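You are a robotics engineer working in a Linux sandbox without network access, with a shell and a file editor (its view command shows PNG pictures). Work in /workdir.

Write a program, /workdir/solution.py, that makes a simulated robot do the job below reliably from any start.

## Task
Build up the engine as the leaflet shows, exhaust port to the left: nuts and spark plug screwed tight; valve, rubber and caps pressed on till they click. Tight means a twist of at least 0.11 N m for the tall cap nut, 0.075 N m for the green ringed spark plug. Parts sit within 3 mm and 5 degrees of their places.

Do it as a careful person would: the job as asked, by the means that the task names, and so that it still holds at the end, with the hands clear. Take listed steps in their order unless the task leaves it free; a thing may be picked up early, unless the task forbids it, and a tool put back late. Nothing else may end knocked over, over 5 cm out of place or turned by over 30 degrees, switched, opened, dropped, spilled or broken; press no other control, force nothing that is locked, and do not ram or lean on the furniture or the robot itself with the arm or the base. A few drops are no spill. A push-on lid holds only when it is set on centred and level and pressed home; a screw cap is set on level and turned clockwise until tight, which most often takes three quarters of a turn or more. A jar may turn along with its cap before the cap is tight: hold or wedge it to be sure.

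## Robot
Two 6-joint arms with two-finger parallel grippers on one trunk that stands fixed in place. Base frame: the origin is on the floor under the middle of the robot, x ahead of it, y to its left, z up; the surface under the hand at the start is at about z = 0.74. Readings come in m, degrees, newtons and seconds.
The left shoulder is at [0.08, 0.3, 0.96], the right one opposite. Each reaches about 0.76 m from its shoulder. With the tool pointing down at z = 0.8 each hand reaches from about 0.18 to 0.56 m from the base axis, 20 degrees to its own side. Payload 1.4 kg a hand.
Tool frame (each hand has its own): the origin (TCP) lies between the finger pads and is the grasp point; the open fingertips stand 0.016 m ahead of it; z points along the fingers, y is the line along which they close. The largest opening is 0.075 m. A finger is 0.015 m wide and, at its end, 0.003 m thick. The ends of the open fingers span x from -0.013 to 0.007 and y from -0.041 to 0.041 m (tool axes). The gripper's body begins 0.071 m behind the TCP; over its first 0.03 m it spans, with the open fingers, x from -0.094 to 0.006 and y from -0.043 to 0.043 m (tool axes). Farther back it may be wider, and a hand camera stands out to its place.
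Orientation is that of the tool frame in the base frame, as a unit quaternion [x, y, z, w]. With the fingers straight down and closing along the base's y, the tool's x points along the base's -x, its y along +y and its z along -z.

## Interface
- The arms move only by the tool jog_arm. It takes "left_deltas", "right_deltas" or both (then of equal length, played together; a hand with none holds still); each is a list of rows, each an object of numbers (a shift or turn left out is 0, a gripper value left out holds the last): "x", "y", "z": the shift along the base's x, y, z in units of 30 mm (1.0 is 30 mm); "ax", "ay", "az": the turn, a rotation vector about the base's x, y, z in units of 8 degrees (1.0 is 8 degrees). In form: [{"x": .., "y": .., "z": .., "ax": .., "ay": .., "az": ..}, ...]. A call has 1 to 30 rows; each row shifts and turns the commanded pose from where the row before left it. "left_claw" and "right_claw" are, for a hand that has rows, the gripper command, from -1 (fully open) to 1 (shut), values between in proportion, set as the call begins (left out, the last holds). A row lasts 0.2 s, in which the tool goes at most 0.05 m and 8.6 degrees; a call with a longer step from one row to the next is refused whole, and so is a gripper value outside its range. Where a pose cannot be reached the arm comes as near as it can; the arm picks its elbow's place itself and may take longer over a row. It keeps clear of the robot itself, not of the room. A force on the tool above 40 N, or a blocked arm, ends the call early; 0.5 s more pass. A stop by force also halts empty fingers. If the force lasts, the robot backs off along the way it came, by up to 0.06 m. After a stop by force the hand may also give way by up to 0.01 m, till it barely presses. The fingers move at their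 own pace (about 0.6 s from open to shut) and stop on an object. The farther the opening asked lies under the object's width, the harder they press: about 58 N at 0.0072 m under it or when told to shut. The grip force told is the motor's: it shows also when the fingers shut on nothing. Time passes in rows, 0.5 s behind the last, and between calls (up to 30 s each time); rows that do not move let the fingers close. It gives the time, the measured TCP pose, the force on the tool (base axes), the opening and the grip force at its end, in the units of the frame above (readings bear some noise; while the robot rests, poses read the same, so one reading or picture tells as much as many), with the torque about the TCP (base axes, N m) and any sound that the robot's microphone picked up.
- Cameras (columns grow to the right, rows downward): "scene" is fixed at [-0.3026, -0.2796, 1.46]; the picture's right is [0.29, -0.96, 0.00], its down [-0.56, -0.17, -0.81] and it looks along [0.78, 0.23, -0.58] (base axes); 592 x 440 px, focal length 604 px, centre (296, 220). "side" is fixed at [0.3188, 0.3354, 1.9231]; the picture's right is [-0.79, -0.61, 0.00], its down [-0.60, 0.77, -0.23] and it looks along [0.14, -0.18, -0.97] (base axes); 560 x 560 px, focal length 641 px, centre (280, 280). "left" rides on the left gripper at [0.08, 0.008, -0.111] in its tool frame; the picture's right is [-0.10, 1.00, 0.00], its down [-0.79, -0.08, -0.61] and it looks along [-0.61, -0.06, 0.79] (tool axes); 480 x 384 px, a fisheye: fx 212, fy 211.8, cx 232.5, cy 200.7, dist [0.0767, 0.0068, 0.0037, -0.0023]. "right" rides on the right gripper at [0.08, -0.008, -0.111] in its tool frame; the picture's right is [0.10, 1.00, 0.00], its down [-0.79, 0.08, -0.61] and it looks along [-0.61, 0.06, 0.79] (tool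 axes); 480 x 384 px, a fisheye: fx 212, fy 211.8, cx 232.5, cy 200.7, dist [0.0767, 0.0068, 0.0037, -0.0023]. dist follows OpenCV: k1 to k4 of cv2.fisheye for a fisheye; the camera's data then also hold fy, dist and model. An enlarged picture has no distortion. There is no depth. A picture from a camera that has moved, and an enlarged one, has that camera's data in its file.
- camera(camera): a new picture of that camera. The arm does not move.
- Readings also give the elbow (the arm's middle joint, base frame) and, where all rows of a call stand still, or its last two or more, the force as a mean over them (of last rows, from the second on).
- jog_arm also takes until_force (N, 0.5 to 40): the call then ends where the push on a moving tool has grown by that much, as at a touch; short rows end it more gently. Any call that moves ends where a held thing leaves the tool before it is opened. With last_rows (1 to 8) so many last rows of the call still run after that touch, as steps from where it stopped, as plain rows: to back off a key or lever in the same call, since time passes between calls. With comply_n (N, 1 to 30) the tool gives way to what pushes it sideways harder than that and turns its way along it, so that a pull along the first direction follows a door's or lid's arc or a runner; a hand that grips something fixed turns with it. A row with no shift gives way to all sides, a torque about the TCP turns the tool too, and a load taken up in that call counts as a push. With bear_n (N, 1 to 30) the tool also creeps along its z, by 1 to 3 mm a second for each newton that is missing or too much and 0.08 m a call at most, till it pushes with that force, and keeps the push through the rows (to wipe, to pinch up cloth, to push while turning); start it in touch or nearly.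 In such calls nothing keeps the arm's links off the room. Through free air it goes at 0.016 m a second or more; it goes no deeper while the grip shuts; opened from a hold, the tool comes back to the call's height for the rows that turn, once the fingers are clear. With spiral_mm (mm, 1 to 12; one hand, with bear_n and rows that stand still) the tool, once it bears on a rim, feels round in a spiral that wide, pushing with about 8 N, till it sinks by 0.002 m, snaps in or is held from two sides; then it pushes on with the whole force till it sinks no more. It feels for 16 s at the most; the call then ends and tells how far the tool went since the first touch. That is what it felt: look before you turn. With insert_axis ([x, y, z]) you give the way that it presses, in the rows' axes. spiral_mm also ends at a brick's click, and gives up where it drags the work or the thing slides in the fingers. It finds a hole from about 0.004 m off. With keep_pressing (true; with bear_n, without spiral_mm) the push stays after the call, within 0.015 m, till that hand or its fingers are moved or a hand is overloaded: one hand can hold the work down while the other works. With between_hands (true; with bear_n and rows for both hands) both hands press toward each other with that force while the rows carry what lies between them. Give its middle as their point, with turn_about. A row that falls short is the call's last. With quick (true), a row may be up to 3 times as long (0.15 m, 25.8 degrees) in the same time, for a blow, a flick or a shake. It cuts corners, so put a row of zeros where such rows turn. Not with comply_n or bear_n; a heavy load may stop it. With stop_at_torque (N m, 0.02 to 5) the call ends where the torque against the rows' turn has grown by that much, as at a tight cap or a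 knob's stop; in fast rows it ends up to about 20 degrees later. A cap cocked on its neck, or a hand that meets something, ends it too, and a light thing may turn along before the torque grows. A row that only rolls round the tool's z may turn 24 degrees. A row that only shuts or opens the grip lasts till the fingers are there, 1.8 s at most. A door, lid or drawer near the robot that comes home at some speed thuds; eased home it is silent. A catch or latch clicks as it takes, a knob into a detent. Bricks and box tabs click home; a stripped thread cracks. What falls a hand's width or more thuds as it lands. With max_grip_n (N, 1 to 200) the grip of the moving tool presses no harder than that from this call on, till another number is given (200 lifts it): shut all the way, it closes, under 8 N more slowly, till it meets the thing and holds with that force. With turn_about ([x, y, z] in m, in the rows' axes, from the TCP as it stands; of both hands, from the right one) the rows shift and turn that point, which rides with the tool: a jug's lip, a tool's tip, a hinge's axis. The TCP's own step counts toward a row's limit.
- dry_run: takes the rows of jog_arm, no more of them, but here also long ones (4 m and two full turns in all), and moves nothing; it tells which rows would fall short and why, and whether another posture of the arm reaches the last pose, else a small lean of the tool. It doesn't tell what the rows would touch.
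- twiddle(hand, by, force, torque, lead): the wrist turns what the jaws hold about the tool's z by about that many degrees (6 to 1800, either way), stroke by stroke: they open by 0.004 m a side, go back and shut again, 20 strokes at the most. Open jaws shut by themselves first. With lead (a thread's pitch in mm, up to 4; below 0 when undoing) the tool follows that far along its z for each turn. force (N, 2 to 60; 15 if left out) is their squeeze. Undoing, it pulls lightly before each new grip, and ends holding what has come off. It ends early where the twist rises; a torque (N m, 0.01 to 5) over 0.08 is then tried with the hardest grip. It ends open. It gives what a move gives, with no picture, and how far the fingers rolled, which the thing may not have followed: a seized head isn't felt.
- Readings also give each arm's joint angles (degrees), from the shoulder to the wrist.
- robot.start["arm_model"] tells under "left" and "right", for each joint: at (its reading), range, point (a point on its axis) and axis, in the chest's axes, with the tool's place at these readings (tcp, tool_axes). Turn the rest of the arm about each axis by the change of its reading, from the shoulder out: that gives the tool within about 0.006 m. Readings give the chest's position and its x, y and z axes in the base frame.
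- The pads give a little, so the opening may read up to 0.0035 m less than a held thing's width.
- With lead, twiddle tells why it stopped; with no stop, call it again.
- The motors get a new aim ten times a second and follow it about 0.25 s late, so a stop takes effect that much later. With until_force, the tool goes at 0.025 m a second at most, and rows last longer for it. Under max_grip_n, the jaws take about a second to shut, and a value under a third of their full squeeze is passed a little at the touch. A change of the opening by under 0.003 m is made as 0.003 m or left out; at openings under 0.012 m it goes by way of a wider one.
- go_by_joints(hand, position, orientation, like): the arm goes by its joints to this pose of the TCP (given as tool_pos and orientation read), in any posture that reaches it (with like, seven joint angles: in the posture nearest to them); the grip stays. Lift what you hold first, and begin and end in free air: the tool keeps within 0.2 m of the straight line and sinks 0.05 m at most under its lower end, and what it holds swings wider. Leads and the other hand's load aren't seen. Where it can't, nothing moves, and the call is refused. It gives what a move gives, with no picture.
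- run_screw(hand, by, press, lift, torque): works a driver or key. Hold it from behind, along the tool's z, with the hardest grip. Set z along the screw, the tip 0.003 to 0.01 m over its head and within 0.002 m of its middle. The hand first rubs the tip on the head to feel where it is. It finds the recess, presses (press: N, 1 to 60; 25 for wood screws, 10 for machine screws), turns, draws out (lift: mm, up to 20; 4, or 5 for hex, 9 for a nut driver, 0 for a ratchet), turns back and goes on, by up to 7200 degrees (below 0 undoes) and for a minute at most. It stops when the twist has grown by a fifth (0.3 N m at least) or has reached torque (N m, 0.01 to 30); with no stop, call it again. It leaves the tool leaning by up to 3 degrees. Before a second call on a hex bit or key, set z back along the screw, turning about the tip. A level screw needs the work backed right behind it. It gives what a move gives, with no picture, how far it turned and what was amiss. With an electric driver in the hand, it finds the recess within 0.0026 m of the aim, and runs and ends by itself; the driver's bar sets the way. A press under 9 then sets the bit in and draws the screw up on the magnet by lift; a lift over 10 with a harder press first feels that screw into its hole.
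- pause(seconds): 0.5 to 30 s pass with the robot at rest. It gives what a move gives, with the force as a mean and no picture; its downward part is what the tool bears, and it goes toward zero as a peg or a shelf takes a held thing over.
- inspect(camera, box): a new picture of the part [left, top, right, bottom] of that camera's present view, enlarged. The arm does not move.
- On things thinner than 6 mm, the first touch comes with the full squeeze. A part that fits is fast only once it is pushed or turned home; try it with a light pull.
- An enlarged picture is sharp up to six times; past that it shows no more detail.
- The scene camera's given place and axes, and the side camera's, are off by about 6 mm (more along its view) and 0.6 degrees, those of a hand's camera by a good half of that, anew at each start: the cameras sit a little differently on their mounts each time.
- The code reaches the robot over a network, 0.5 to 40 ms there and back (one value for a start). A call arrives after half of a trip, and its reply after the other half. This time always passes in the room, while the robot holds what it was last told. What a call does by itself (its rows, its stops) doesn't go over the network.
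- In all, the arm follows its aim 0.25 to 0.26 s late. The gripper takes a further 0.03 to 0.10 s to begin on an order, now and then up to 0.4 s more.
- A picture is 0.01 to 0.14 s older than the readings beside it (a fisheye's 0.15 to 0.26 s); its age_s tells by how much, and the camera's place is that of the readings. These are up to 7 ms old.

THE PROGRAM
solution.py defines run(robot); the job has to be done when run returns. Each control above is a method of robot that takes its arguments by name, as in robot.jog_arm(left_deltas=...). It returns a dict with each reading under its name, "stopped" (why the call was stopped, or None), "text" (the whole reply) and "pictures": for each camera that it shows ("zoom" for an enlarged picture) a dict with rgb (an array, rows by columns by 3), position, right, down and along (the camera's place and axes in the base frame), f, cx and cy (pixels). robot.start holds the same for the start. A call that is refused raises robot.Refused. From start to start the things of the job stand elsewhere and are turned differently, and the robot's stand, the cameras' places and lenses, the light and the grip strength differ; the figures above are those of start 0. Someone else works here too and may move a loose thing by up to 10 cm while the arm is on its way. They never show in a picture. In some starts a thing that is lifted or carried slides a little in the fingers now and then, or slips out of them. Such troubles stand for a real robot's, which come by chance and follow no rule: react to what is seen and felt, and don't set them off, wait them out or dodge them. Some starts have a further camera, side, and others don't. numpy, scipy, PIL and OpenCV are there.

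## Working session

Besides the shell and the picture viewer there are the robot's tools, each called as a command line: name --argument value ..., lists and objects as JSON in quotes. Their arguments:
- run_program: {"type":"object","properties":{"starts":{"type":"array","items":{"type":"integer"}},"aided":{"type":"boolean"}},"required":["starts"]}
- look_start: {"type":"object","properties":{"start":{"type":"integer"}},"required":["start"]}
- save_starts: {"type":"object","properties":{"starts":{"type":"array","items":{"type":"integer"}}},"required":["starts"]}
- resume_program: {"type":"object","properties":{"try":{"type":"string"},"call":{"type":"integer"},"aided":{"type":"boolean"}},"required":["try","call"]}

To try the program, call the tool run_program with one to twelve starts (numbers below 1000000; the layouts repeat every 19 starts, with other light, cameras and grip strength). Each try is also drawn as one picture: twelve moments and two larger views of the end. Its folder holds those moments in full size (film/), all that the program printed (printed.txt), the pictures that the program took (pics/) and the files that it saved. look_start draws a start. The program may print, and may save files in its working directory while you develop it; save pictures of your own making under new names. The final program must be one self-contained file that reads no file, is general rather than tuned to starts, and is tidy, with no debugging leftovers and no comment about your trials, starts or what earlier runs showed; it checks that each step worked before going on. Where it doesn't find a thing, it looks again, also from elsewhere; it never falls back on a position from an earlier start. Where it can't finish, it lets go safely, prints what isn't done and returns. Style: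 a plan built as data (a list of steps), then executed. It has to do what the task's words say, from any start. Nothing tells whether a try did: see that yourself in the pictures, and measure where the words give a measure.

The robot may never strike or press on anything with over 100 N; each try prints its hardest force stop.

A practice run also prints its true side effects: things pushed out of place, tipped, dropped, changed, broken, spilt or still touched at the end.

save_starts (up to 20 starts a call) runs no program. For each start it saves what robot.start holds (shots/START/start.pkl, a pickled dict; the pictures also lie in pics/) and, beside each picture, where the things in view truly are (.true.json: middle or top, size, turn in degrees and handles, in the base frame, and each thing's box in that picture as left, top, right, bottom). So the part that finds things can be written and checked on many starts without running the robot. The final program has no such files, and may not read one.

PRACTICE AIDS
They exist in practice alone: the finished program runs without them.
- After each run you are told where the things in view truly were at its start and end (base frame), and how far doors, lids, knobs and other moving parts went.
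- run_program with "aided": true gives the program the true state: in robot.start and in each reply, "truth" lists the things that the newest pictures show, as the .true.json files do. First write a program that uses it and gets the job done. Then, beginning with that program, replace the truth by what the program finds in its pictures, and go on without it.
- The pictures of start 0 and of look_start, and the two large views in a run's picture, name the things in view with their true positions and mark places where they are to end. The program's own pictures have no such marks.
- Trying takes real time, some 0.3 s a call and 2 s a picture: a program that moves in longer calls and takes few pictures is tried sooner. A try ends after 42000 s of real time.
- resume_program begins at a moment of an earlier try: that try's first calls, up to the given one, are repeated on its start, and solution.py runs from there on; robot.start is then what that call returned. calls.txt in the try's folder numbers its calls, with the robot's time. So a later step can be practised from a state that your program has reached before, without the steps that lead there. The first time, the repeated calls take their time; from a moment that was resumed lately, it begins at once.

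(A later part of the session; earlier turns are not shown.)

View /tmp/a.png

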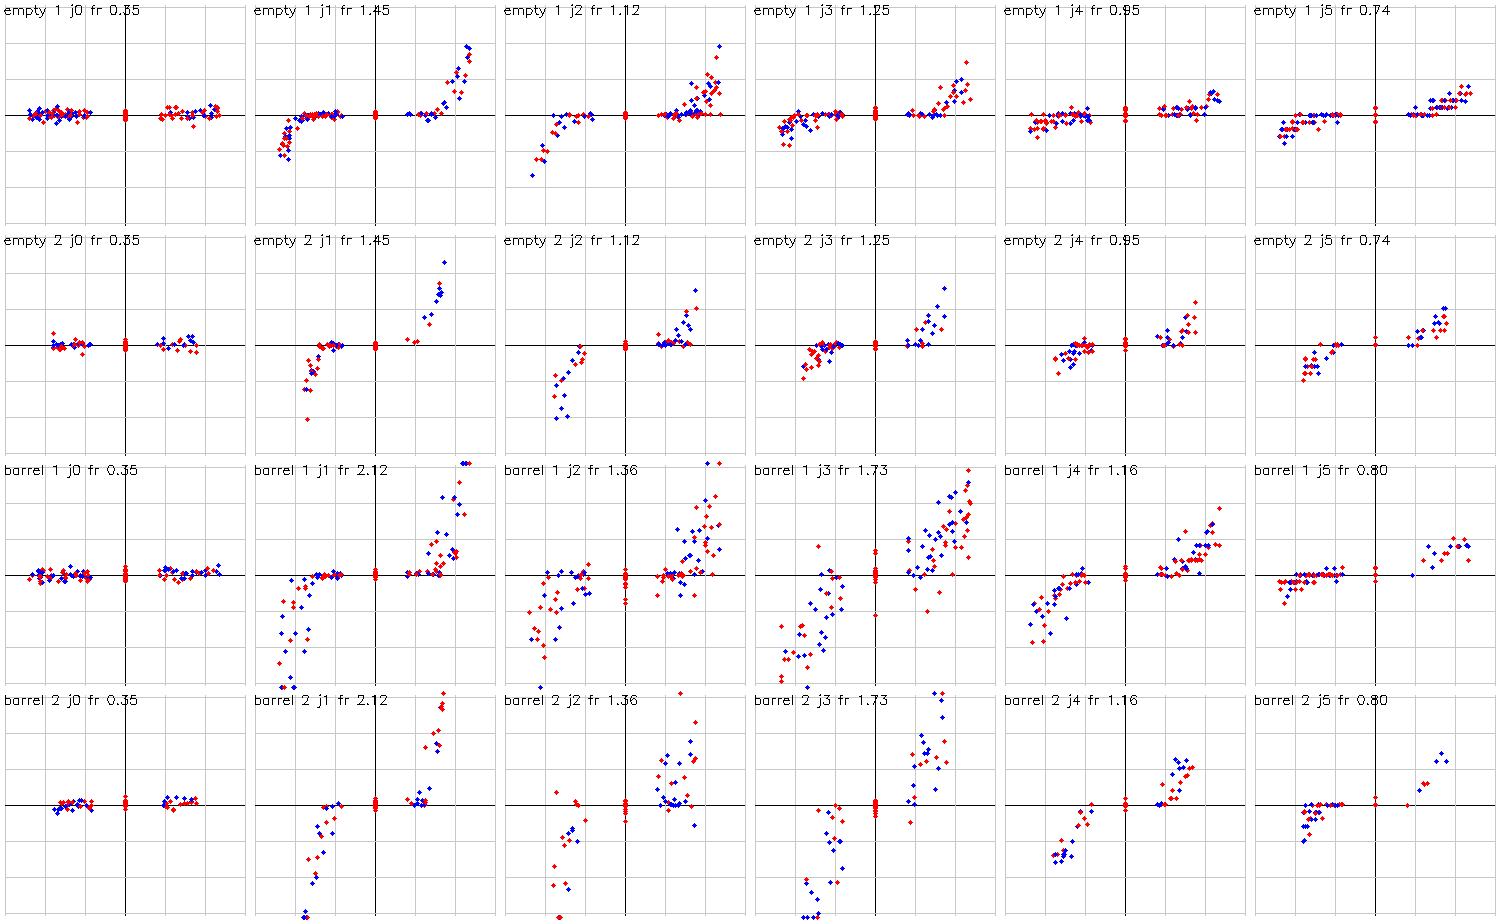

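```bash
cd /workdir; wc dev/src/*.py dev/*.py | tail -80
```

```text
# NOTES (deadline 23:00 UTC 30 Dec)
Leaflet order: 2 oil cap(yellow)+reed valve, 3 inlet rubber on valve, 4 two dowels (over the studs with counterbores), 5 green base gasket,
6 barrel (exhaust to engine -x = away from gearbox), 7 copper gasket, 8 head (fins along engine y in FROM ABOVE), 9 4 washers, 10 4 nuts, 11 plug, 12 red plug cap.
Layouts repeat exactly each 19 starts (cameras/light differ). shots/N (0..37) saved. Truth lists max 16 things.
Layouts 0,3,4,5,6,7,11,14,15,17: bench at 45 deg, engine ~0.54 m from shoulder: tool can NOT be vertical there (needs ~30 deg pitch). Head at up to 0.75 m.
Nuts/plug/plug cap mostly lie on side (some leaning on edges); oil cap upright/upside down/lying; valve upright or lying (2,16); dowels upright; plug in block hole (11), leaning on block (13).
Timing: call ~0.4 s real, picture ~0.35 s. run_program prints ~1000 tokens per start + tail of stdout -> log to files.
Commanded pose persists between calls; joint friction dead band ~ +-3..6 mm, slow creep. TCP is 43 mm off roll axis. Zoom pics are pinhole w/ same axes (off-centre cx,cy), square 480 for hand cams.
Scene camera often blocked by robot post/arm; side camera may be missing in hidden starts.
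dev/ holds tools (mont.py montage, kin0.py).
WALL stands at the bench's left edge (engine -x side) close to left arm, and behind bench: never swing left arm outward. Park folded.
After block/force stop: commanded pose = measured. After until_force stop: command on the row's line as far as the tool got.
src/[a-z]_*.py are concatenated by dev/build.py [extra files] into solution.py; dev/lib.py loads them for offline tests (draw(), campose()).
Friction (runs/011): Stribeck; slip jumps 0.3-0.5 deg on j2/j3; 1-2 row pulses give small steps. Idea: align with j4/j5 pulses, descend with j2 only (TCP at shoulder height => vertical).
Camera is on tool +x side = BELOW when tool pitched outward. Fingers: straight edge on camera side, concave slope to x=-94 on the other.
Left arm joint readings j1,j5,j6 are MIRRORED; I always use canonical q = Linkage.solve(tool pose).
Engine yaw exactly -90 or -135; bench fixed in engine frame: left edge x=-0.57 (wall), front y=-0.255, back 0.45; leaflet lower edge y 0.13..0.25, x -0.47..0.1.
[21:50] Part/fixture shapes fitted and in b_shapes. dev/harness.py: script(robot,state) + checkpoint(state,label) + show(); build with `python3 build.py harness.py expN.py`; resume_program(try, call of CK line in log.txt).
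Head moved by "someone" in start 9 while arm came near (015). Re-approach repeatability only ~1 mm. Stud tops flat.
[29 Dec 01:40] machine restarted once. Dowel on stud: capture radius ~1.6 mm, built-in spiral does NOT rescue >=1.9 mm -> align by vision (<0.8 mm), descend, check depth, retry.
dev/lay9.py: hard-coded layout 9 + plan() helper for physics tests. src/h_skills.py: take / line_up / insert.
    28     59   1637 dev/exp8.py
    22     49   1500 dev/exp9.py
    65    169   3628 dev/exp_base.py
    23     65   1091 dev/grip1.py
    12     40    736 dev/grip2.py
    45    157   2461 dev/grip3.py
   111    406   6555 dev/harness.py
    34     80   1644 dev/kin0.py
    65    208   4534 dev/lay9.py
    76    236   4600 dev/lib.py
    12     25    440 dev/main.py
     9     24    516 dev/mock.py
    13     47    736 dev/mont.py
    12     50    668 dev/names.py
    27     78   1789 dev/off.py
    75    259   5648 dev/parts1.py
    17     36   1545 dev/parts2.py
    12     30    673 dev/parts3.py
    19     39   1253 dev/parts4.py
    10     17    640 dev/parts5.py
     5      8    358 dev/rec.py
    54    190   2846 dev/snaps.py
     4     15    320 dev/sub.py
    26     94   1705 dev/sv.py
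    14     36    832 dev/t1.py
    13     29    565 dev/t10.py
     4     22    207 dev/t11.py
     6     21    377 dev/t12.py
    10     22    655 dev/t13.py
    17     48    737 dev/t14.py
    10     23    433 dev/t15.py
     5      8    192 dev/t16.py
     8     22    404 dev/t17.py
    18     92   1080 dev/t18.py
    22     56   1310 dev/t19.py
    12     55    728 dev/t2.py
     7     16    167 dev/t20.py
    17     43    863 dev/t21.py
     8     15    397 dev/t22.py
     5     18    179 dev/t23.py
    18     50   1067 dev/t24.py
     7     27    335 dev/t25.py
    21     84   1296 dev/t26.py
    12     38    745 dev/t27.py
    26    113   1651 dev/t28.py
    11     21    594 dev/t29.py
    27     95   1539 dev/t3.py
    23     99   1507 dev/t30.py
    12     37    581 dev/t31.py
    12     29    644 dev/t32.py
    17     72    968 dev/t33.py
     7     24    463 dev/t34.py
    17     40    832 dev/t35.py
    15     69   1030 dev/t36.py
    13     35    729 dev/t37.py
    16     62   1106 dev/t38.py
    11     30    666 dev/t39.py
    12     44    700 dev/t4.py
     4      6    185 dev/t40.py
    30    131   1675 dev/t41.py
    25    122   1795 dev/t42.py
     7     37    441 dev/t43.py
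    20     87   1515 dev/t44.py
    17     54   1476 dev/t45.py
     2      6    116 dev/t46.py
    18     53   1025 dev/t47.py
     8     24    532 dev/t48.py
    12     42    660 dev/t5.py
    11     63    747 dev/t50.py
     8     24    447 dev/t51.py
    11     51    835 dev/t52.py
     9     25    428 dev/t53.py
    15     29    822 dev/t54.py
    14     39    970 dev/t6.py
     7     30    527 dev/t7.py
    10     40    468 dev/t8.py
     7     19    333 dev/t9.py
    14     48   1223 dev/top.py
    26     53   1885 dev/tri.py
  2430   7565 147455 totalwc: 'dev/src/*.py': No such file or directory
```

```bash
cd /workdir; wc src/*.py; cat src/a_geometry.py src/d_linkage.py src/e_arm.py
```

```text
   278   1287  10392 src/a_geometry.py
   263   1196   8807 src/b_shapes.py
   274   1747  13874 src/c_vision.py
   154   1139   8542 src/d_linkage.py
   491   3068  25666 src/e_arm.py
   187   1074   9360 src/f_start.py
   405   2923  21750 src/g_parts.py
   267   1833  15186 src/gr_finder.py
   166    992   8748 src/gs_survey.py
   362   2234  19350 src/h_skills.py
    23    212   1294 src/i_plan.py
   258   1427  12657 src/j_job.py
  3128  19132 155626 total
import collections
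import itertools
import math

import cv2
import numpy as np
from scipy.spatial import ConvexHull
from scipy.spatial.transform import Rotation

cv2.setNumThreads(1)

MM = 1e-3
DEG = math.pi / 180
TABLE = 0.74
X, Y, Z = np.eye(3)


class Trouble(Exception):
    """A step did not come out as it should."""


# ---------------------------------------------------------------- geometry

def unit(v):
    return v / np.maximum(np.linalg.norm(v, axis=-1, keepdims=True), 1e-12)


def norm(v):
    return float(np.linalg.norm(v))


def wrap(angle, period=2 * math.pi):
    return (angle + period / 2) % period - period / 2


def rot(vector):
    return cv2.Rodrigues(np.asarray(vector, float))[0]


def rotvec(matrix):
    return Rotation.from_matrix(matrix).as_rotvec()


def pose(position=(0, 0, 0), matrix=None):
    T = np.eye(4)
    T[:3, 3] = position
    if matrix is not None:
        T[:3, :3] = matrix
    return T


def turn(axis, angle):
    return pose(matrix=rot(np.asarray(axis, float) * angle))


def inv(T):
    return pose(-T[:3, :3].T @ T[:3, 3], T[:3, :3].T)


def apply(T, points):
    return np.asarray(points, float) @ T[:3, :3].T + T[:3, 3]


def shifted(T, by):
    return pose(T[:3, 3] + by, T[:3, :3])


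def about(point, matrix):
    """The motion that turns everything round a point."""
    return pose(point - matrix @ point, matrix)


def nudge(T, step):
    """T moved by a shift and a turn given in its own axes."""
    return T @ pose(step[:3], rot(step[3:]))


def between(A, B):
    """The step, in A's axes, that nudges A to B."""
    D = inv(A) @ B
    return np.r_[D[:3, 3], rotvec(D[:3, :3])]


def gap(A, B):
    """The shift and the turn from A to B, in base axes."""
    return np.r_[B[:3, 3] - A[:3, 3], rotvec(B[:3, :3] @ A[:3, :3].T)]


def blend(A, B, share):
    step = gap(A, B) * share
    return pose(A[:3, 3] + step[:3], rot(step[3:]) @ A[:3, :3])


def swing(a, b):
    """The least turn that takes direction a to direction b."""
    axis = np.cross(a, b)
    return rot(unit(axis) * math.atan2(norm(axis), float(np.dot(a, b))))


def angle(a, b):
    return math.atan2(norm(np.cross(a, b)), float(np.dot(a, b)))


def heading(v):
    return math.atan2(v[1], v[0])


def compass(yaw):
    return np.array([math.cos(yaw), math.sin(yaw), 0.0])


def polygon(radius, corners, phase=0.0):
    a = phase + np.arange(corners) * 2 * math.pi / corners
    return radius * np.c_[np.cos(a), np.sin(a)]


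def rounded(width, depth, radius, steps=4):
    """The outline of a rectangle with round corners."""
    points = []
    for k, (sx, sy) in enumerate([(1, 1), (-1, 1), (-1, -1), (1, -1)]):
        a = (k + np.linspace(0, 1, steps + 1 if radius else 1)) * math.pi / 2
        points.append(np.c_[sx * (width / 2 - radius) + radius * np.cos(a),
                            sy * (depth / 2 - radius) + radius * np.sin(a)])
    return np.vstack(points)


def level(outline, z):
    return np.c_[outline, np.full(len(outline), float(z))]


def at(x=0.0, y=0.0, z=0.0, axis=Z):
    """A place in a shape (mm), with its z along the given axis."""
    return pose((x, y, z), swing(Z, np.asarray(axis, float)))


HERE = at()


class Shape:
    """A rigid thing, drawn in mm: its sharp edges, its round flanks and convex solids with colours."""

    def __init__(self, spacing):
        self.spacing = spacing
        self.edge_list, self.flank_list, self.hulls, self.colours = [], [], [], []
        self.bore, self.floors = 0.0, []

    def count(self, length, least=1):
        return max(least, round(length / self.spacing))

    def line(self, a, b, place=HERE):
        a, b = apply(place, [a, b])
        n = self.count(norm(b - a))
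        share = (np.arange(n)[:, None] + 0.5) / n
        self.edge_list.append(np.c_[(a + share * (b - a)) * MM, np.tile(unit(b - a), (n, 1))])

    def loop(self, outline, z, place=HERE):
        points = level(outline, z)
        for a, b in zip(points, np.roll(points, -1, 0)):
            self.line(a, b, place)

    def ring(self, radius, z, place=HERE):
        circle = polygon(1.0, self.count(2 * math.pi * radius, 12), 0.1)
        along = level(circle @ [[0, 1], [-1, 0]], 0) @ place[:3, :3].T
        self.edge_list.append(np.c_[apply(place, level(circle * radius, z)) * MM, along])

    def flank(self, low, high, place=HERE):
        """The outline of a cone between two (radius, z) pairs; it depends on the viewpoint."""
        n = self.count(abs(high[1] - low[1]))
        share = (np.arange(n) + 0.5) / n
        radius, z = (low[k] + share * (high[k] - low[k]) for k in (0, 1))
        slope = (high[0] - low[0]) / (high[1] - low[1])
        self.flank_list.append(np.c_[apply(place, np.outer(z, Z)) * MM, np.tile(place[:3, 2], (n, 1)),
                                     radius * MM, np.full(n, slope)])

    def solid(self, points, colour, place=HERE):
        self.hulls.append(apply(place, points) * MM)
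        self.colours.append(colour)

    def box(self, low, high, colour, place=HERE):
        self.solid(list(itertools.product(*zip(low, high))), colour, place)

    def plank(self, width, depth, low, high, colour, place=HERE):
        """A block on which other things may rest."""
        self.prism(rounded(width, depth, 0), low, high, colour, place)
        self.floors.append(np.array([*place[:2, 3], width / 2, depth / 2, high]) * MM)

    def lathe(self, profile, colour, place=HERE, rings=None):
        """A convex turned piece through (radius, z) pairs."""
        for k, (radius, z) in enumerate(profile):
            if rings is None or k in rings:
                self.ring(radius, z, place)
        for low, high in zip(profile, profile[1:]):
            if abs(high[1] - low[1]) > 2.2:
                self.flank(low, high, place)
        self.solid(np.vstack([level(polygon(r, 16), z) for r, z in profile]), colour, place)

    def prism(self, outline, low, high, colour, place=HERE, loops=(0, 1), uprights=True):
        for k in loops:
            self.loop(outline, (low, high)[k], place)
        if uprights:
            for x, y in outline:
                self.line((x, y, low), (x, y, high), place)
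        self.solid(np.vstack([level(outline, low), level(outline, high)]), colour, place)

    def slab(self, width, depth, radius, low, high, colour, place=HERE, loops=(0, 1)):
        """A block with round upright corners."""
        self.prism(rounded(width, depth, radius), low, high, colour, place, loops, uprights=False)
        if high - low > 4:
            for x, y in rounded(width - 2 * radius, depth - 2 * radius, 0):
                self.flank((radius, low), (radius, high), place @ at(x, y))

    def finish(self):
        self.edges = np.vstack(self.edge_list + [np.zeros((0, 6))])
        self.flanks = np.vstack(self.flank_list + [np.zeros((0, 8))])
        faces = []
        for points in self.hulls:
            planes = ConvexHull(points).equations
            faces.append(planes[np.unique(planes.round(4) + 0.0, axis=0, return_index=True)[1]])
        self.planes = np.vstack(faces).astype(np.float32)
        self.first = np.cumsum([0] + [len(f) for f in faces[:-1]])
        self.corners = np.vstack(self.hulls)
        self.low, self.high = self.corners.min(0), self.corners.max(0)
        self.middle = (self.low + self.high) / 2
        skin = np.vstack([self.corners, self.edges[:, :3]])
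        skin = skin[np.unique(np.round(skin / self.spacing / (3 * MM)), axis=0, return_index=True)[1]]
        self.skin = np.c_[skin, np.zeros(len(skin))]
        self.radius = float(np.linalg.norm(self.corners - self.middle, axis=1).max())
        return self

    def outline(self, eye):
        """Points and directions of all edges that may show from the eye, and which of them exist."""
        centre, axis = self.flanks[:, :3], self.flanks[:, 3:6]
        radius, slope = self.flanks[:, 6:7], self.flanks[:, 7:8]
        up = np.sum((eye - centre) * axis, 1, keepdims=True)
        out = eye - centre - up * axis
        far = np.linalg.norm(out, axis=1, keepdims=True) + 1e-9
        cosine = (radius + slope * up) / far
        exists = np.abs(cosine[:, 0]) < 0.97
        sine = np.sqrt(1 - np.minimum(cosine ** 2, 1))
        radial = [cosine * out / far + sign * sine * np.cross(axis, out / far) for sign in (1, -1)]
        points = np.vstack([self.edges[:, :3]] + [centre + radius * r for r in radial])
        along = np.vstack([self.edges[:, 3:]] + [unit(axis + slope * r) for r in radial])
        return points, along, np.r_[np.ones(len(self.edges), bool), exists, exists]

    def entry(self, eye, points, grow):
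        """For each ray from the eye to a point and each solid: the share of the way at which it enters."""
        start = self.planes[:, :3] @ eye.astype(np.float32) + self.planes[:, 3] - np.float32(grow)
        rate = self.planes[:, :3] @ (points - eye).T.astype(np.float32)
        rate[np.abs(rate) < 1e-9] = 1e-9
        share = -start[:, None] / rate
        enter = np.maximum.reduceat(np.where(rate < 0, share, np.float32(0)), self.first)
        leave = np.minimum.reduceat(np.where(rate > 0, share, np.float32(1e9)), self.first)
        return np.where(enter < leave, enter, np.inf)

    def hides(self, eye, points, grow):
        way = points - eye
        share = np.clip(way @ (self.middle - eye) / np.sum(way * way, 1), 0, 1)
        near = np.linalg.norm(eye + share[:, None] * way - self.middle, axis=1) < self.radius + 2 * max(grow, 0)
        hidden = np.zeros(len(points), bool)
        if near.any():
            hidden[near] = self.entry(eye, points[near], grow).min(0) < 1
        return hidden

    def distance(self, points):
        """About how far each point is outside the shape; below zero inside it."""
        heights = self.planes[:, :3] @ points.T.astype(np.float32) + self.planes[:, 3:]
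        outside = np.maximum.reduceat(heights, self.first).min(0)
        return np.maximum(outside, self.bore * MM - np.hypot(*points[:, :2].T)) if self.bore else outside

    def gap(self, points, radii):
        """The least gap to a set of balls; gaps over 4 cm are only rough."""
        far = np.linalg.norm(points - np.clip(points, self.low, self.high), axis=1) - radii
        near = far < 0.04
        if near.any():
            far[near] = np.maximum(self.distance(points[near]) - radii[near], np.where(far[near] > 0, far[near], -1))
        return float(far.min())


# ---------------------------------------------------------------- an arm's joints

JOINTS = [0, 1, 3, 4, 5, 6]
DOWN = np.diag([-1.0, 1.0, -1.0])
MASSES = np.array([0, 1.47, 0.98, 0.47, 0.4, 0.9])
OFFSET, SAG, PLAY, BASE, MOUNT = (slice(k, k + 6) for k in range(0, 30, 6))
USUAL_ERRORS = np.r_[np.zeros(6), np.array([0, 0.04, 0.1, 0.25, 0.4, 0]) * DEG,
                     np.array([-0.16, -0.06, -0.05, -0.1, -0.15, -0.1]) * DEG, np.zeros(12)]
ERROR_SPREAD = np.r_[np.array([0.5, 0.6, 0.6, 2.5, 1.8, 2.5, 0.01, 0.05, 0.1, 0.25, 0.3, 0.1]) * DEG,
                     np.full(6, 0.1 * DEG), 8 * MM, 4 * MM, 2 * MM, 0.7 * DEG, 1.2 * DEG, 0.01 * DEG,
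                     np.full(3, 0.4 * MM), np.full(3, 0.15 * DEG)]


def turns(axis, angles):
    """The matrices that turn about one of the three axes."""
    R = np.zeros(np.shape(angles) + (3, 3))
    i, j = (axis + 1) % 3, (axis + 2) % 3
    R[..., axis, axis] = 1
    R[..., i, i] = R[..., j, j] = np.cos(angles)
    R[..., j, i] = np.sin(angles)
    R[..., i, j] = -R[..., j, i]
    return R


class Linkage:
    """The geometry of one arm, and the errors of its joint readings as learnt from pictures."""

    def __init__(self, start, side):
        model = start["arm_model"][side]
        rest = np.radians(model["at"])[JOINTS]
        points, axes = np.array(model["point"])[JOINTS], unit(np.array(model["axis"])[JOINTS])
        wrist = points[4] + axes[4] * np.dot(points[5] - points[4], axes[4])
        steps = np.diff(np.vstack([points[:4], wrist]), axis=0)
        self.bars = (steps[:, 2] + 1j * (steps @ np.cross(axes[1], Z))) * np.exp(-1j * np.r_[0, np.cumsum(rest[1:4])])
        self.foot = points[0] + start["chest position"]
        self.tip = np.array(model["tool_axes"]) @ (model["tcp"] - wrist)
        self.limits = np.radians(model["range"])[JOINTS]
        self.limits[0] = -100 * DEG, 100 * DEG
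        self.errors, self.spread = USUAL_ERRORS.copy(), np.diag(ERROR_SPREAD ** 2)
        own = self.solve(pose(np.add(model["tcp"], start["chest position"]), np.array(model["tool_axes"]).T))[0]
        self.signs = np.sign(np.sum(self.links(own)[1] * axes, 1))
        self.zeros = np.round((own - self.signs * rest) / math.pi) * math.pi

    def angles(self, told, position):
        """The joint angles from their rounded readings, refined by the tool's position."""
        q = self.zeros + self.signs * np.radians(told)[JOINTS]
        points, axes, T = self.links(q)
        J = np.cross(axes, T[:3, 3] - points).T
        return q + J.T @ np.linalg.solve(J @ J.T + 0.1 ** 2 * np.eye(3), position - T[:3, 3])

    def links(self, angles):
        """For joint angles (one set or many): a point on each axis, the axes, and the tool's pose."""
        pitch = np.cumsum(angles[..., 1:4], -1)
        flat = self.bars[0] + np.cumsum(self.bars[1:] * np.exp(1j * pitch), -1)
        flat = np.concatenate([0 * flat[..., :1], 0 * flat[..., :1] + self.bars[0], flat, flat[..., -1:]], -1)
        plane = turns(2, angles[..., 0])
        points = self.foot + flat.imag[..., None] * plane[..., None, :, 0] + flat.real[..., None] * Z
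        fork = plane @ turns(1, pitch[..., 2] - math.pi)
        T = np.zeros(angles.shape[:-1] + (4, 4))
        T[..., :3, :3] = fork @ turns(0, math.pi / 2 - angles[..., 4]) @ DOWN @ turns(2, angles[..., 5])
        T[..., :3, 3], T[..., 3, 3] = points[..., 5, :] + T[..., :3, :3] @ self.tip, 1
        across = plane[..., 1]
        return points, np.stack([plane[..., 2], across, across, across, -fork[..., 0], T[..., :3, 2]], -2), T

    def solve(self, T):
        """The joint angles for tool poses, and by what angle they keep clear of their limits."""
        wrist = T[..., :3, 3] - T[..., :3, :3] @ self.tip - self.foot
        swivel = np.arctan2(wrist[..., 1], wrist[..., 0])
        R = turns(2, -swivel) @ T[..., :3, :3]
        pitch = np.arctan2(-R[..., 0, 2], -R[..., 2, 2]) + math.pi
        rest = wrist[..., 2] + 1j * np.hypot(wrist[..., 0], wrist[..., 1]) - self.bars[0]
        rest = rest - self.bars[3] * np.exp(1j * pitch)
        upper, fore = np.abs(self.bars[1:3])
        cosine = (np.abs(rest) ** 2 - upper ** 2 - fore ** 2) / (2 * upper * fore)
< truncated lines 366-660 >
...path, skip=skip))
        if self.load is not None and least > 0:
            load = carried(self.linkage.true(path)[2] @ self.load.T, self.load.shape.skin)
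            outer = load.reshape(-1, 4)
            least = min(least, self.room.clearance(load, skip), self.room.trunk.shape.gap(outer[:, :3], outer[:, 3]))
        return least

    def divided(self, corners, shift, turn_by):
        """Postures along straight lines in joint space, close enough for the tool to move in such steps."""
        path = [corners[0][None]]
        for a, b in zip(corners, corners[1:]):
            T = self.linkage.links(np.linspace(a, b, 9))[2]
            steps = np.array([gap(P, Q) for P, Q in zip(T, T[1:])])
            count = 8 * max(np.linalg.norm(steps[:, :3], axis=1).max() / shift,
                            np.linalg.norm(steps[:, 3:], axis=1).max() / turn_by)
            path.append(np.linspace(a, b, int(count) + 2)[1:])
        return np.vstack(path)

    def detours(self, start, goal):
        yield []
        for lift in (8, 16, 28):
            up = np.array([0, -lift, 0, lift / 2, 0, 0]) * DEG
            yield [(start + goal) / 2 + up]
            yield [start + up]
            yield [goal + up]
            yield [start + up, goal + up]
        yield [np.r_[q[0], FOLDED[1:]] for q in (start, goal)]
        chance = np.random.default_rng(0)
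        for spread in np.linspace(0.1, 0.5, 60):
            up = np.array([0, -spread, 0, 0, 0, 0])
            yield [q + up + chance.normal(0, spread / 2, 6) for q in (start, goal)]

    def route(self, goal):
        """Corners in joint space of a free way to a posture."""
        ends = [min(self.free(q[None]), 0.02) - 0.003 for q in (self.q, goal)]
        limits = self.linkage.limits + [ROOM_TO_LIMITS, -ROOM_TO_LIMITS]
        for detour in self.detours(self.q, goal):
            corners = [self.q] + [np.clip(q, np.maximum(limits[:, 0], [-2, -2, 0.5, -2, 0, -3]), limits[:, 1])
                                  for q in detour] + [goal]
            path = self.divided(corners, 0.02, 8 * DEG)
            if (self.free(path[:3]) > min(ends) and self.free(path[-3:]) > min(ends)
                    and (len(path) < 7 or self.free(path[3:-3]) > max(min(ends), 0.012))):
                return corners
        raise Trouble(f"the {self.side} arm finds no free way")

    # ---- moving

    def play(self, aims, **options):
        """Command these postures, one a row. Tells why the arm stopped early, if it did."""
        rows, last, aims = [], self.linkage.links(self.command)[2], np.asarray(aims)
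        for T in self.linkage.links(aims + self.burden(aims))[2]:
            step = gap(last, T)
            count = int(max(norm(step[:3]) / 0.049, norm(step[3:]) / (8.5 * DEG))) + 1
            values = np.r_[step[:3] / 0.03, step[3:] / (8 * DEG)] / count
            for k in range(count):
                rows.append((dict(zip(("x", "y", "z", "ax", "ay", "az"), values.tolist())),
                             pose(last[:3, 3] + step[:3] * (k + 1) / count,
                                  rot(step[3:] * (k + 1) / count) @ last[:3, :3])))
            last = T
        for first in range(0, len(rows), 30):
            part = rows[first:first + 30]
            try:
                reply = self.robot.jog_arm(**{self.side + "_deltas": [row for row, _ in part]}, **options)
            except self.robot.Refused as refusal:
                return str(refusal)
            self.clicks += any(sound in reply["text"].partition("heard")[2] for sound in ("snap", "click"))
            trouble = reply["stopped"] or ("out of reach" if "out of reach" in reply["text"] else None)
            self.command = None if trouble else self.linkage.solve(part[-1][1])[0]
            self.read(reply)
            if trouble:
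                self.adrift = self.other.adrift = True
                return trouble
        return None

    def follow(self, path, rest=2, push=0.0, free=False, wait=0, **options):
        """Go along postures, with the command ahead of each joint by its friction and by a push."""
        path = np.vstack([self.q, path])
        leads, lead = [], np.clip((self.aim - self.q) / self.friction(self.q), -1, 1)
        for k in range(1, len(path)):
            ahead = path[min(k + 2, len(path) - 1)] - path[k - 1]
            moving = np.minimum(np.abs(ahead) / (0.12 * DEG), 1) ** 2
            lead = moving * np.sign(ahead) + (1 - moving) * lead * 0.5
            leads.append(lead)
        aims = path[1:] + np.array(leads) * (self.friction(path[1:]) - self.linkage.errors[PLAY]) + push
        eased = [path[-1]] if self.load is not None and self.load.kind.weight else []
        trouble = self.play(np.vstack([self.q] * wait + [aims] + [aims[-1]] * rest + eased), **options)
        record('follow', self, path)
        if trouble:
            raise Trouble(f"the {self.side} arm was stopped: {trouble}")
        if free and rest > 1 and not eased:
            way = np.sign(path[-1] - path[-2]) * (np.abs(path[-1] - path[-2]) > 0.2 * DEG)
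            self.lessons += np.abs(way)
            change = np.abs(way) * np.clip(self.q - path[-1], -DEG, DEG) * np.maximum(1 / (self.lessons + 6), 0.04)
            self.droop, self.drag = self.droop - change, np.maximum(self.drag - change * way, -0.25 * DEG)

    def travel(self, goal, rest=2):
        """Go through open space to a posture."""
        if self.adrift:
            self.anchor()
        speed = 0.04 if self.load is None else 0.032
        self.follow(self.divided(self.route(goal), speed, 8 * DEG)[1:], rest, free=True)
        if np.abs(self.q - goal).max() > 6 * DEG:
            raise Trouble(f"the {self.side} arm did not get through")

    def anchor(self):
        """Set the command anew: the rows only add to it, and it is not known exactly at the start or after a stop."""
        T = self.linkage.links(self.command)[2]
        try:
            reply = self.robot.go_by_joints(hand=self.side, position=T[:3, 3].tolist(),
                                            orientation=Rotation.from_matrix(T[:3, :3]).as_quat().tolist(),
                                            like=list(self.reply[self.side + "_joint angles"]))
        except self.robot.Refused:
            return
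        self.adrift = False
        self.read(reply)

    def park(self):
        goal = FOLDED + [-5 * DEG, 0, 0, 0, 0, 0]
        if np.abs(self.q - goal).max() > 6 * DEG:
            self.travel(goal, rest=0)

    def retreat(self):
        """Lift the hand and its load till they are clear of things."""
        for _ in range(6):
            if self.free(self.q[None]) > 0.006:
                return
            goal = shifted(self.hand.T, 0.025 * (exit_way(self.hand.T) if self.load is None else Z))
            if self.postures(goal)[1] < 0:
                return
            self.glide(goal, step=0.008, rest=1)

    def glide(self, goal, step=0.012, rest=2, free=False):
        """Go straight to a pose."""
        way = gap(self.hand.T, goal)
        count = int(max(norm(way[:3]) / step, norm(way[3:]) / (500 * step * DEG))) + 1
        path, room = self.postures(np.array([blend(self.hand.T, goal, (k + 1) / count) for k in range(count)]))
        if room.min() < -3 * DEG:
            raise Trouble(f"the {self.side} arm cannot reach")
        self.follow(path, rest, free=free)

    def sinking(self, point):
        """The way in which a point of the hand goes down when the shoulder alone turns."""
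        return unit(self.linkage.jacobian(self.q, point)[:3, 1])

    def nudge_by(self, error, point, weights):
        """Make up for a small shift and turn of a point of the hand, by a short tug on the fewest joints."""
        J, error, options = weights @ self.linkage.jacobian(self.q, point), weights @ error, []
        for chosen in itertools.product((0, 1), repeat=6):
            step = np.linalg.solve((J * chosen).T @ (J * chosen) + 1e-4 * np.eye(6), (J * chosen).T @ error)
            options.append((norm(error - J @ step) ** 2 + norm(J * chosen * JITTER) ** 2, step))
        step = min(options[1:], key=lambda option: option[0])[1]
        way, start, play = np.sign(step), self.q, self.linkage.errors[PLAY]
        link = start + play * self.slack
        end, friction = link + step - play * way, self.friction(start) * way
        tug, hold = (np.where(step, end + friction * share, self.aim) for share in (self.boost, 0.55))
        self.play([tug, tug, hold])
        share = (self.q + play * self.slack - link) / np.where(step, step, np.nan)
        trace('   step', step / DEG, 'share', share, 'boost', self.boost)
        self.boost = np.clip(self.boost * np.where(share < 0.45, 1.13, np.where(share > 1.6, 0.88, 1)), 0.7, 2.2)

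    def settle(self, goal, tolerance=1.2 * MM, tries=4):
        """Bring the fingertips close to where a pose puts them."""
        weights = np.diag([1, 1, 1, 0.02, 0.02, 0.02])
        for _ in range(tries):
            error = gap(self.hand.T, goal)
            trace('settle', weights @ error * 1000)
            if norm(weights @ error) < tolerance:
                break
            self.nudge_by(error, self.hand.T[:3, 3], weights)

    def sink(self, point, depth):
        """Lower a point of the hand by turning the shoulder alone, which keeps it from straying sideways."""
        rate = -self.linkage.jacobian(self.q, point)[2, 1]
        end, lead = self.q[1] + depth / rate, self.friction(self.q)[1] * 1.1
        aims = np.tile(self.q + (self.aim - self.q) * 0.5, (6, 1))
        for _ in range(2 + bool(np.any(self.heft(self.q)))):
            aims[:, 1] = np.interp(range(6), (0, 4), (self.q[1], end)) + lead
            self.play(aims)
            trace('  sink', depth * 1000, 'short', (end - self.q[1]) * rate * 1000)
            if (end - self.q[1]) * rate < 2.5 * MM:
                break
            lead += min(end - self.q[1], 0.6 * DEG)

    def leaning(self, force, point):
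        """The lead of the command with which a point of the hand pushes with a force."""
        torque = self.linkage.jacobian(self.q, point)[:3].T @ force
        return torque / STIFFNESS

    def shake(self, point, radius, twist, force):
        """Stir a point of the hand round in small circles, and twist it to and fro, while it pushes down."""
        shares = np.abs(np.sin(np.linspace(0, math.pi, 22)[1:])) ** 0.5
        circles = [shifted(about(point, rot(Z * twist * share * math.sin(k * 0.6))) @ self.hand.T,
                           radius * share * compass(k * math.pi / 4)) for k, share in enumerate(shares)]
        self.follow(self.postures(np.array(circles))[0], rest=1, push=np.outer(shares, self.leaning(-force * Z, point)))

    def press(self, point, force):
        """Push a point of the hand down with a force, and ease off again."""
        if self.adrift:
            self.anchor()
        start, lead = self.q, self.leaning(-force * Z, point)
        way = gap(*self.linkage.links(np.array([start, start + lead]))[2])
        shares = np.linspace(0, 1, min(int(max(norm(way[:3]) / 0.03, norm(way[3:]) / (6 * DEG))) + 2, 14))
        self.play(start + np.r_[shares[1:], 1, 1, shares[-2::-1]][:, None] * lead)

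    def claw(self, opening, force=200):
        """The order to open or shut the fingers; they press with this force at the most."""
        return {self.side + "_claw": float(np.clip(1 - 2 * opening / MOST_OPEN, -1, 1)), "max_grip_n": force}

    def has_lost(self):
        return self.load is not None and self.opening < 0.4 * self.gripped

    def jaws(self, opening, force=200, rows=1):
        return self.play([self.aim] * rows, **self.claw(opening, force))

    # ---- seeing

    def box_round(self, centre, half):
        """The box of the fisheye picture whose enlargement covers a square, given as slopes off the axis."""
        lens = self.lens
        matrix = np.array([[lens["f"], 0, lens["cx"]], [0, lens.get("fy", lens["f"]), lens["cy"]], [0, 0, 1.0]])
        dist, size = np.array(lens["dist"], float), lens["rgb"].shape[1::-1]
        corners = np.array([[-1, -1], [1, -1], [1, 1], [-1, 1.0]])
        pixels = cv2.fisheye.distortPoints((centre + half * corners)[None], matrix, dist)[0]
        box = np.array([max(pixels[0, 0], pixels[3, 0]), max(pixels[0, 1], pixels[1, 1]),
                        min(pixels[1, 0], pixels[2, 0]), min(pixels[2, 1], pixels[3, 1])])
        box[:2] = np.clip(box[:2], 0, np.array(size) - 20.0)
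        box[2:] = np.clip(box[2:], box[:2] + 20, size)
        return box.tolist()

    def picture(self, point, radius):
        """An enlarged picture of the ball round a point."""
        local = apply(inv(self.hand.T @ self.mount), point)
        depth = max(local[2], 0.03)
        half = min(max(radius * norm(local) / depth ** 2, 0.17), 1.1)
        reply = self.robot.inspect(camera=self.side, box=self.box_round(np.clip(local[:2] / depth, -1.3, 1.3), half))
        view = View(reply["pictures"]["zoom"], Frame(self.mount, self.hand))
        view.arm, view.covers = self, self.fingers + [self.palm]
        view.limbs = np.vstack([self.limb_balls(self.q)[:11], self.other.outline(self.other.q)])
        return view

    def cover(self):
        """The arm as another camera sees it."""
        return self.fingers + [self.palm, Body("camera", CAMERA, np.eye(4), self.hand, 2 * MM)]

    def viewpoints(self, point, far, rise, want=None):
        """Postures from which the camera sees a point past the fingers, the most convenient first."""
        outward = heading(point - self.linkage.foot)
        yaw, pitch, roll, distance = (a.ravel() for a in np.meshgrid(
            outward + np.arange(-180, 180, 15) * DEG, np.arange(90 - rise[1], 91 - rise[0], 8) * DEG,
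            np.array([-70, -35, 0, 35, 70]) * DEG, np.linspace(*far, 4)))
        R = stance(yaw, pitch, roll)
        eyes = point - R[:, :, 2] * distance[:, None]
        R = R @ turns(1, np.array(11 * DEG))
        q, room = self.linkage.readings(poses_of(eyes - R @ self.mount[:3, 3], R))
        cost = np.linalg.norm((q - self.q) * JOINT_COST, axis=1) + 8 * (distance - far[0])
        if want is not None:
            cost += want(eyes)
        order = [k for k in np.argsort(cost) if room[k] > 2 * ROOM_TO_LIMITS]
        return q[order], eyes[order]

    def face(self, point, far=(0.2, 0.32), rise=(35, 90), want=None, sees=None, avoid=None):
        """Take the camera to where it sees a point. Tells whether there is such a place."""
        ways = 0
        for q, eye in itertools.islice(zip(*self.viewpoints(point, far, rise, want)), 400):
            if avoid is not None and self.apart(q, avoid) < 0.015:
                continue
            if (sees is None or sees(eye)) and self.free(q[None]) > 0.025:
                try:
                    self.travel(q, rest=3)
                    return True
                except Trouble:
                    ways += 1
                    if ways > 2:
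                        break
        return False
```

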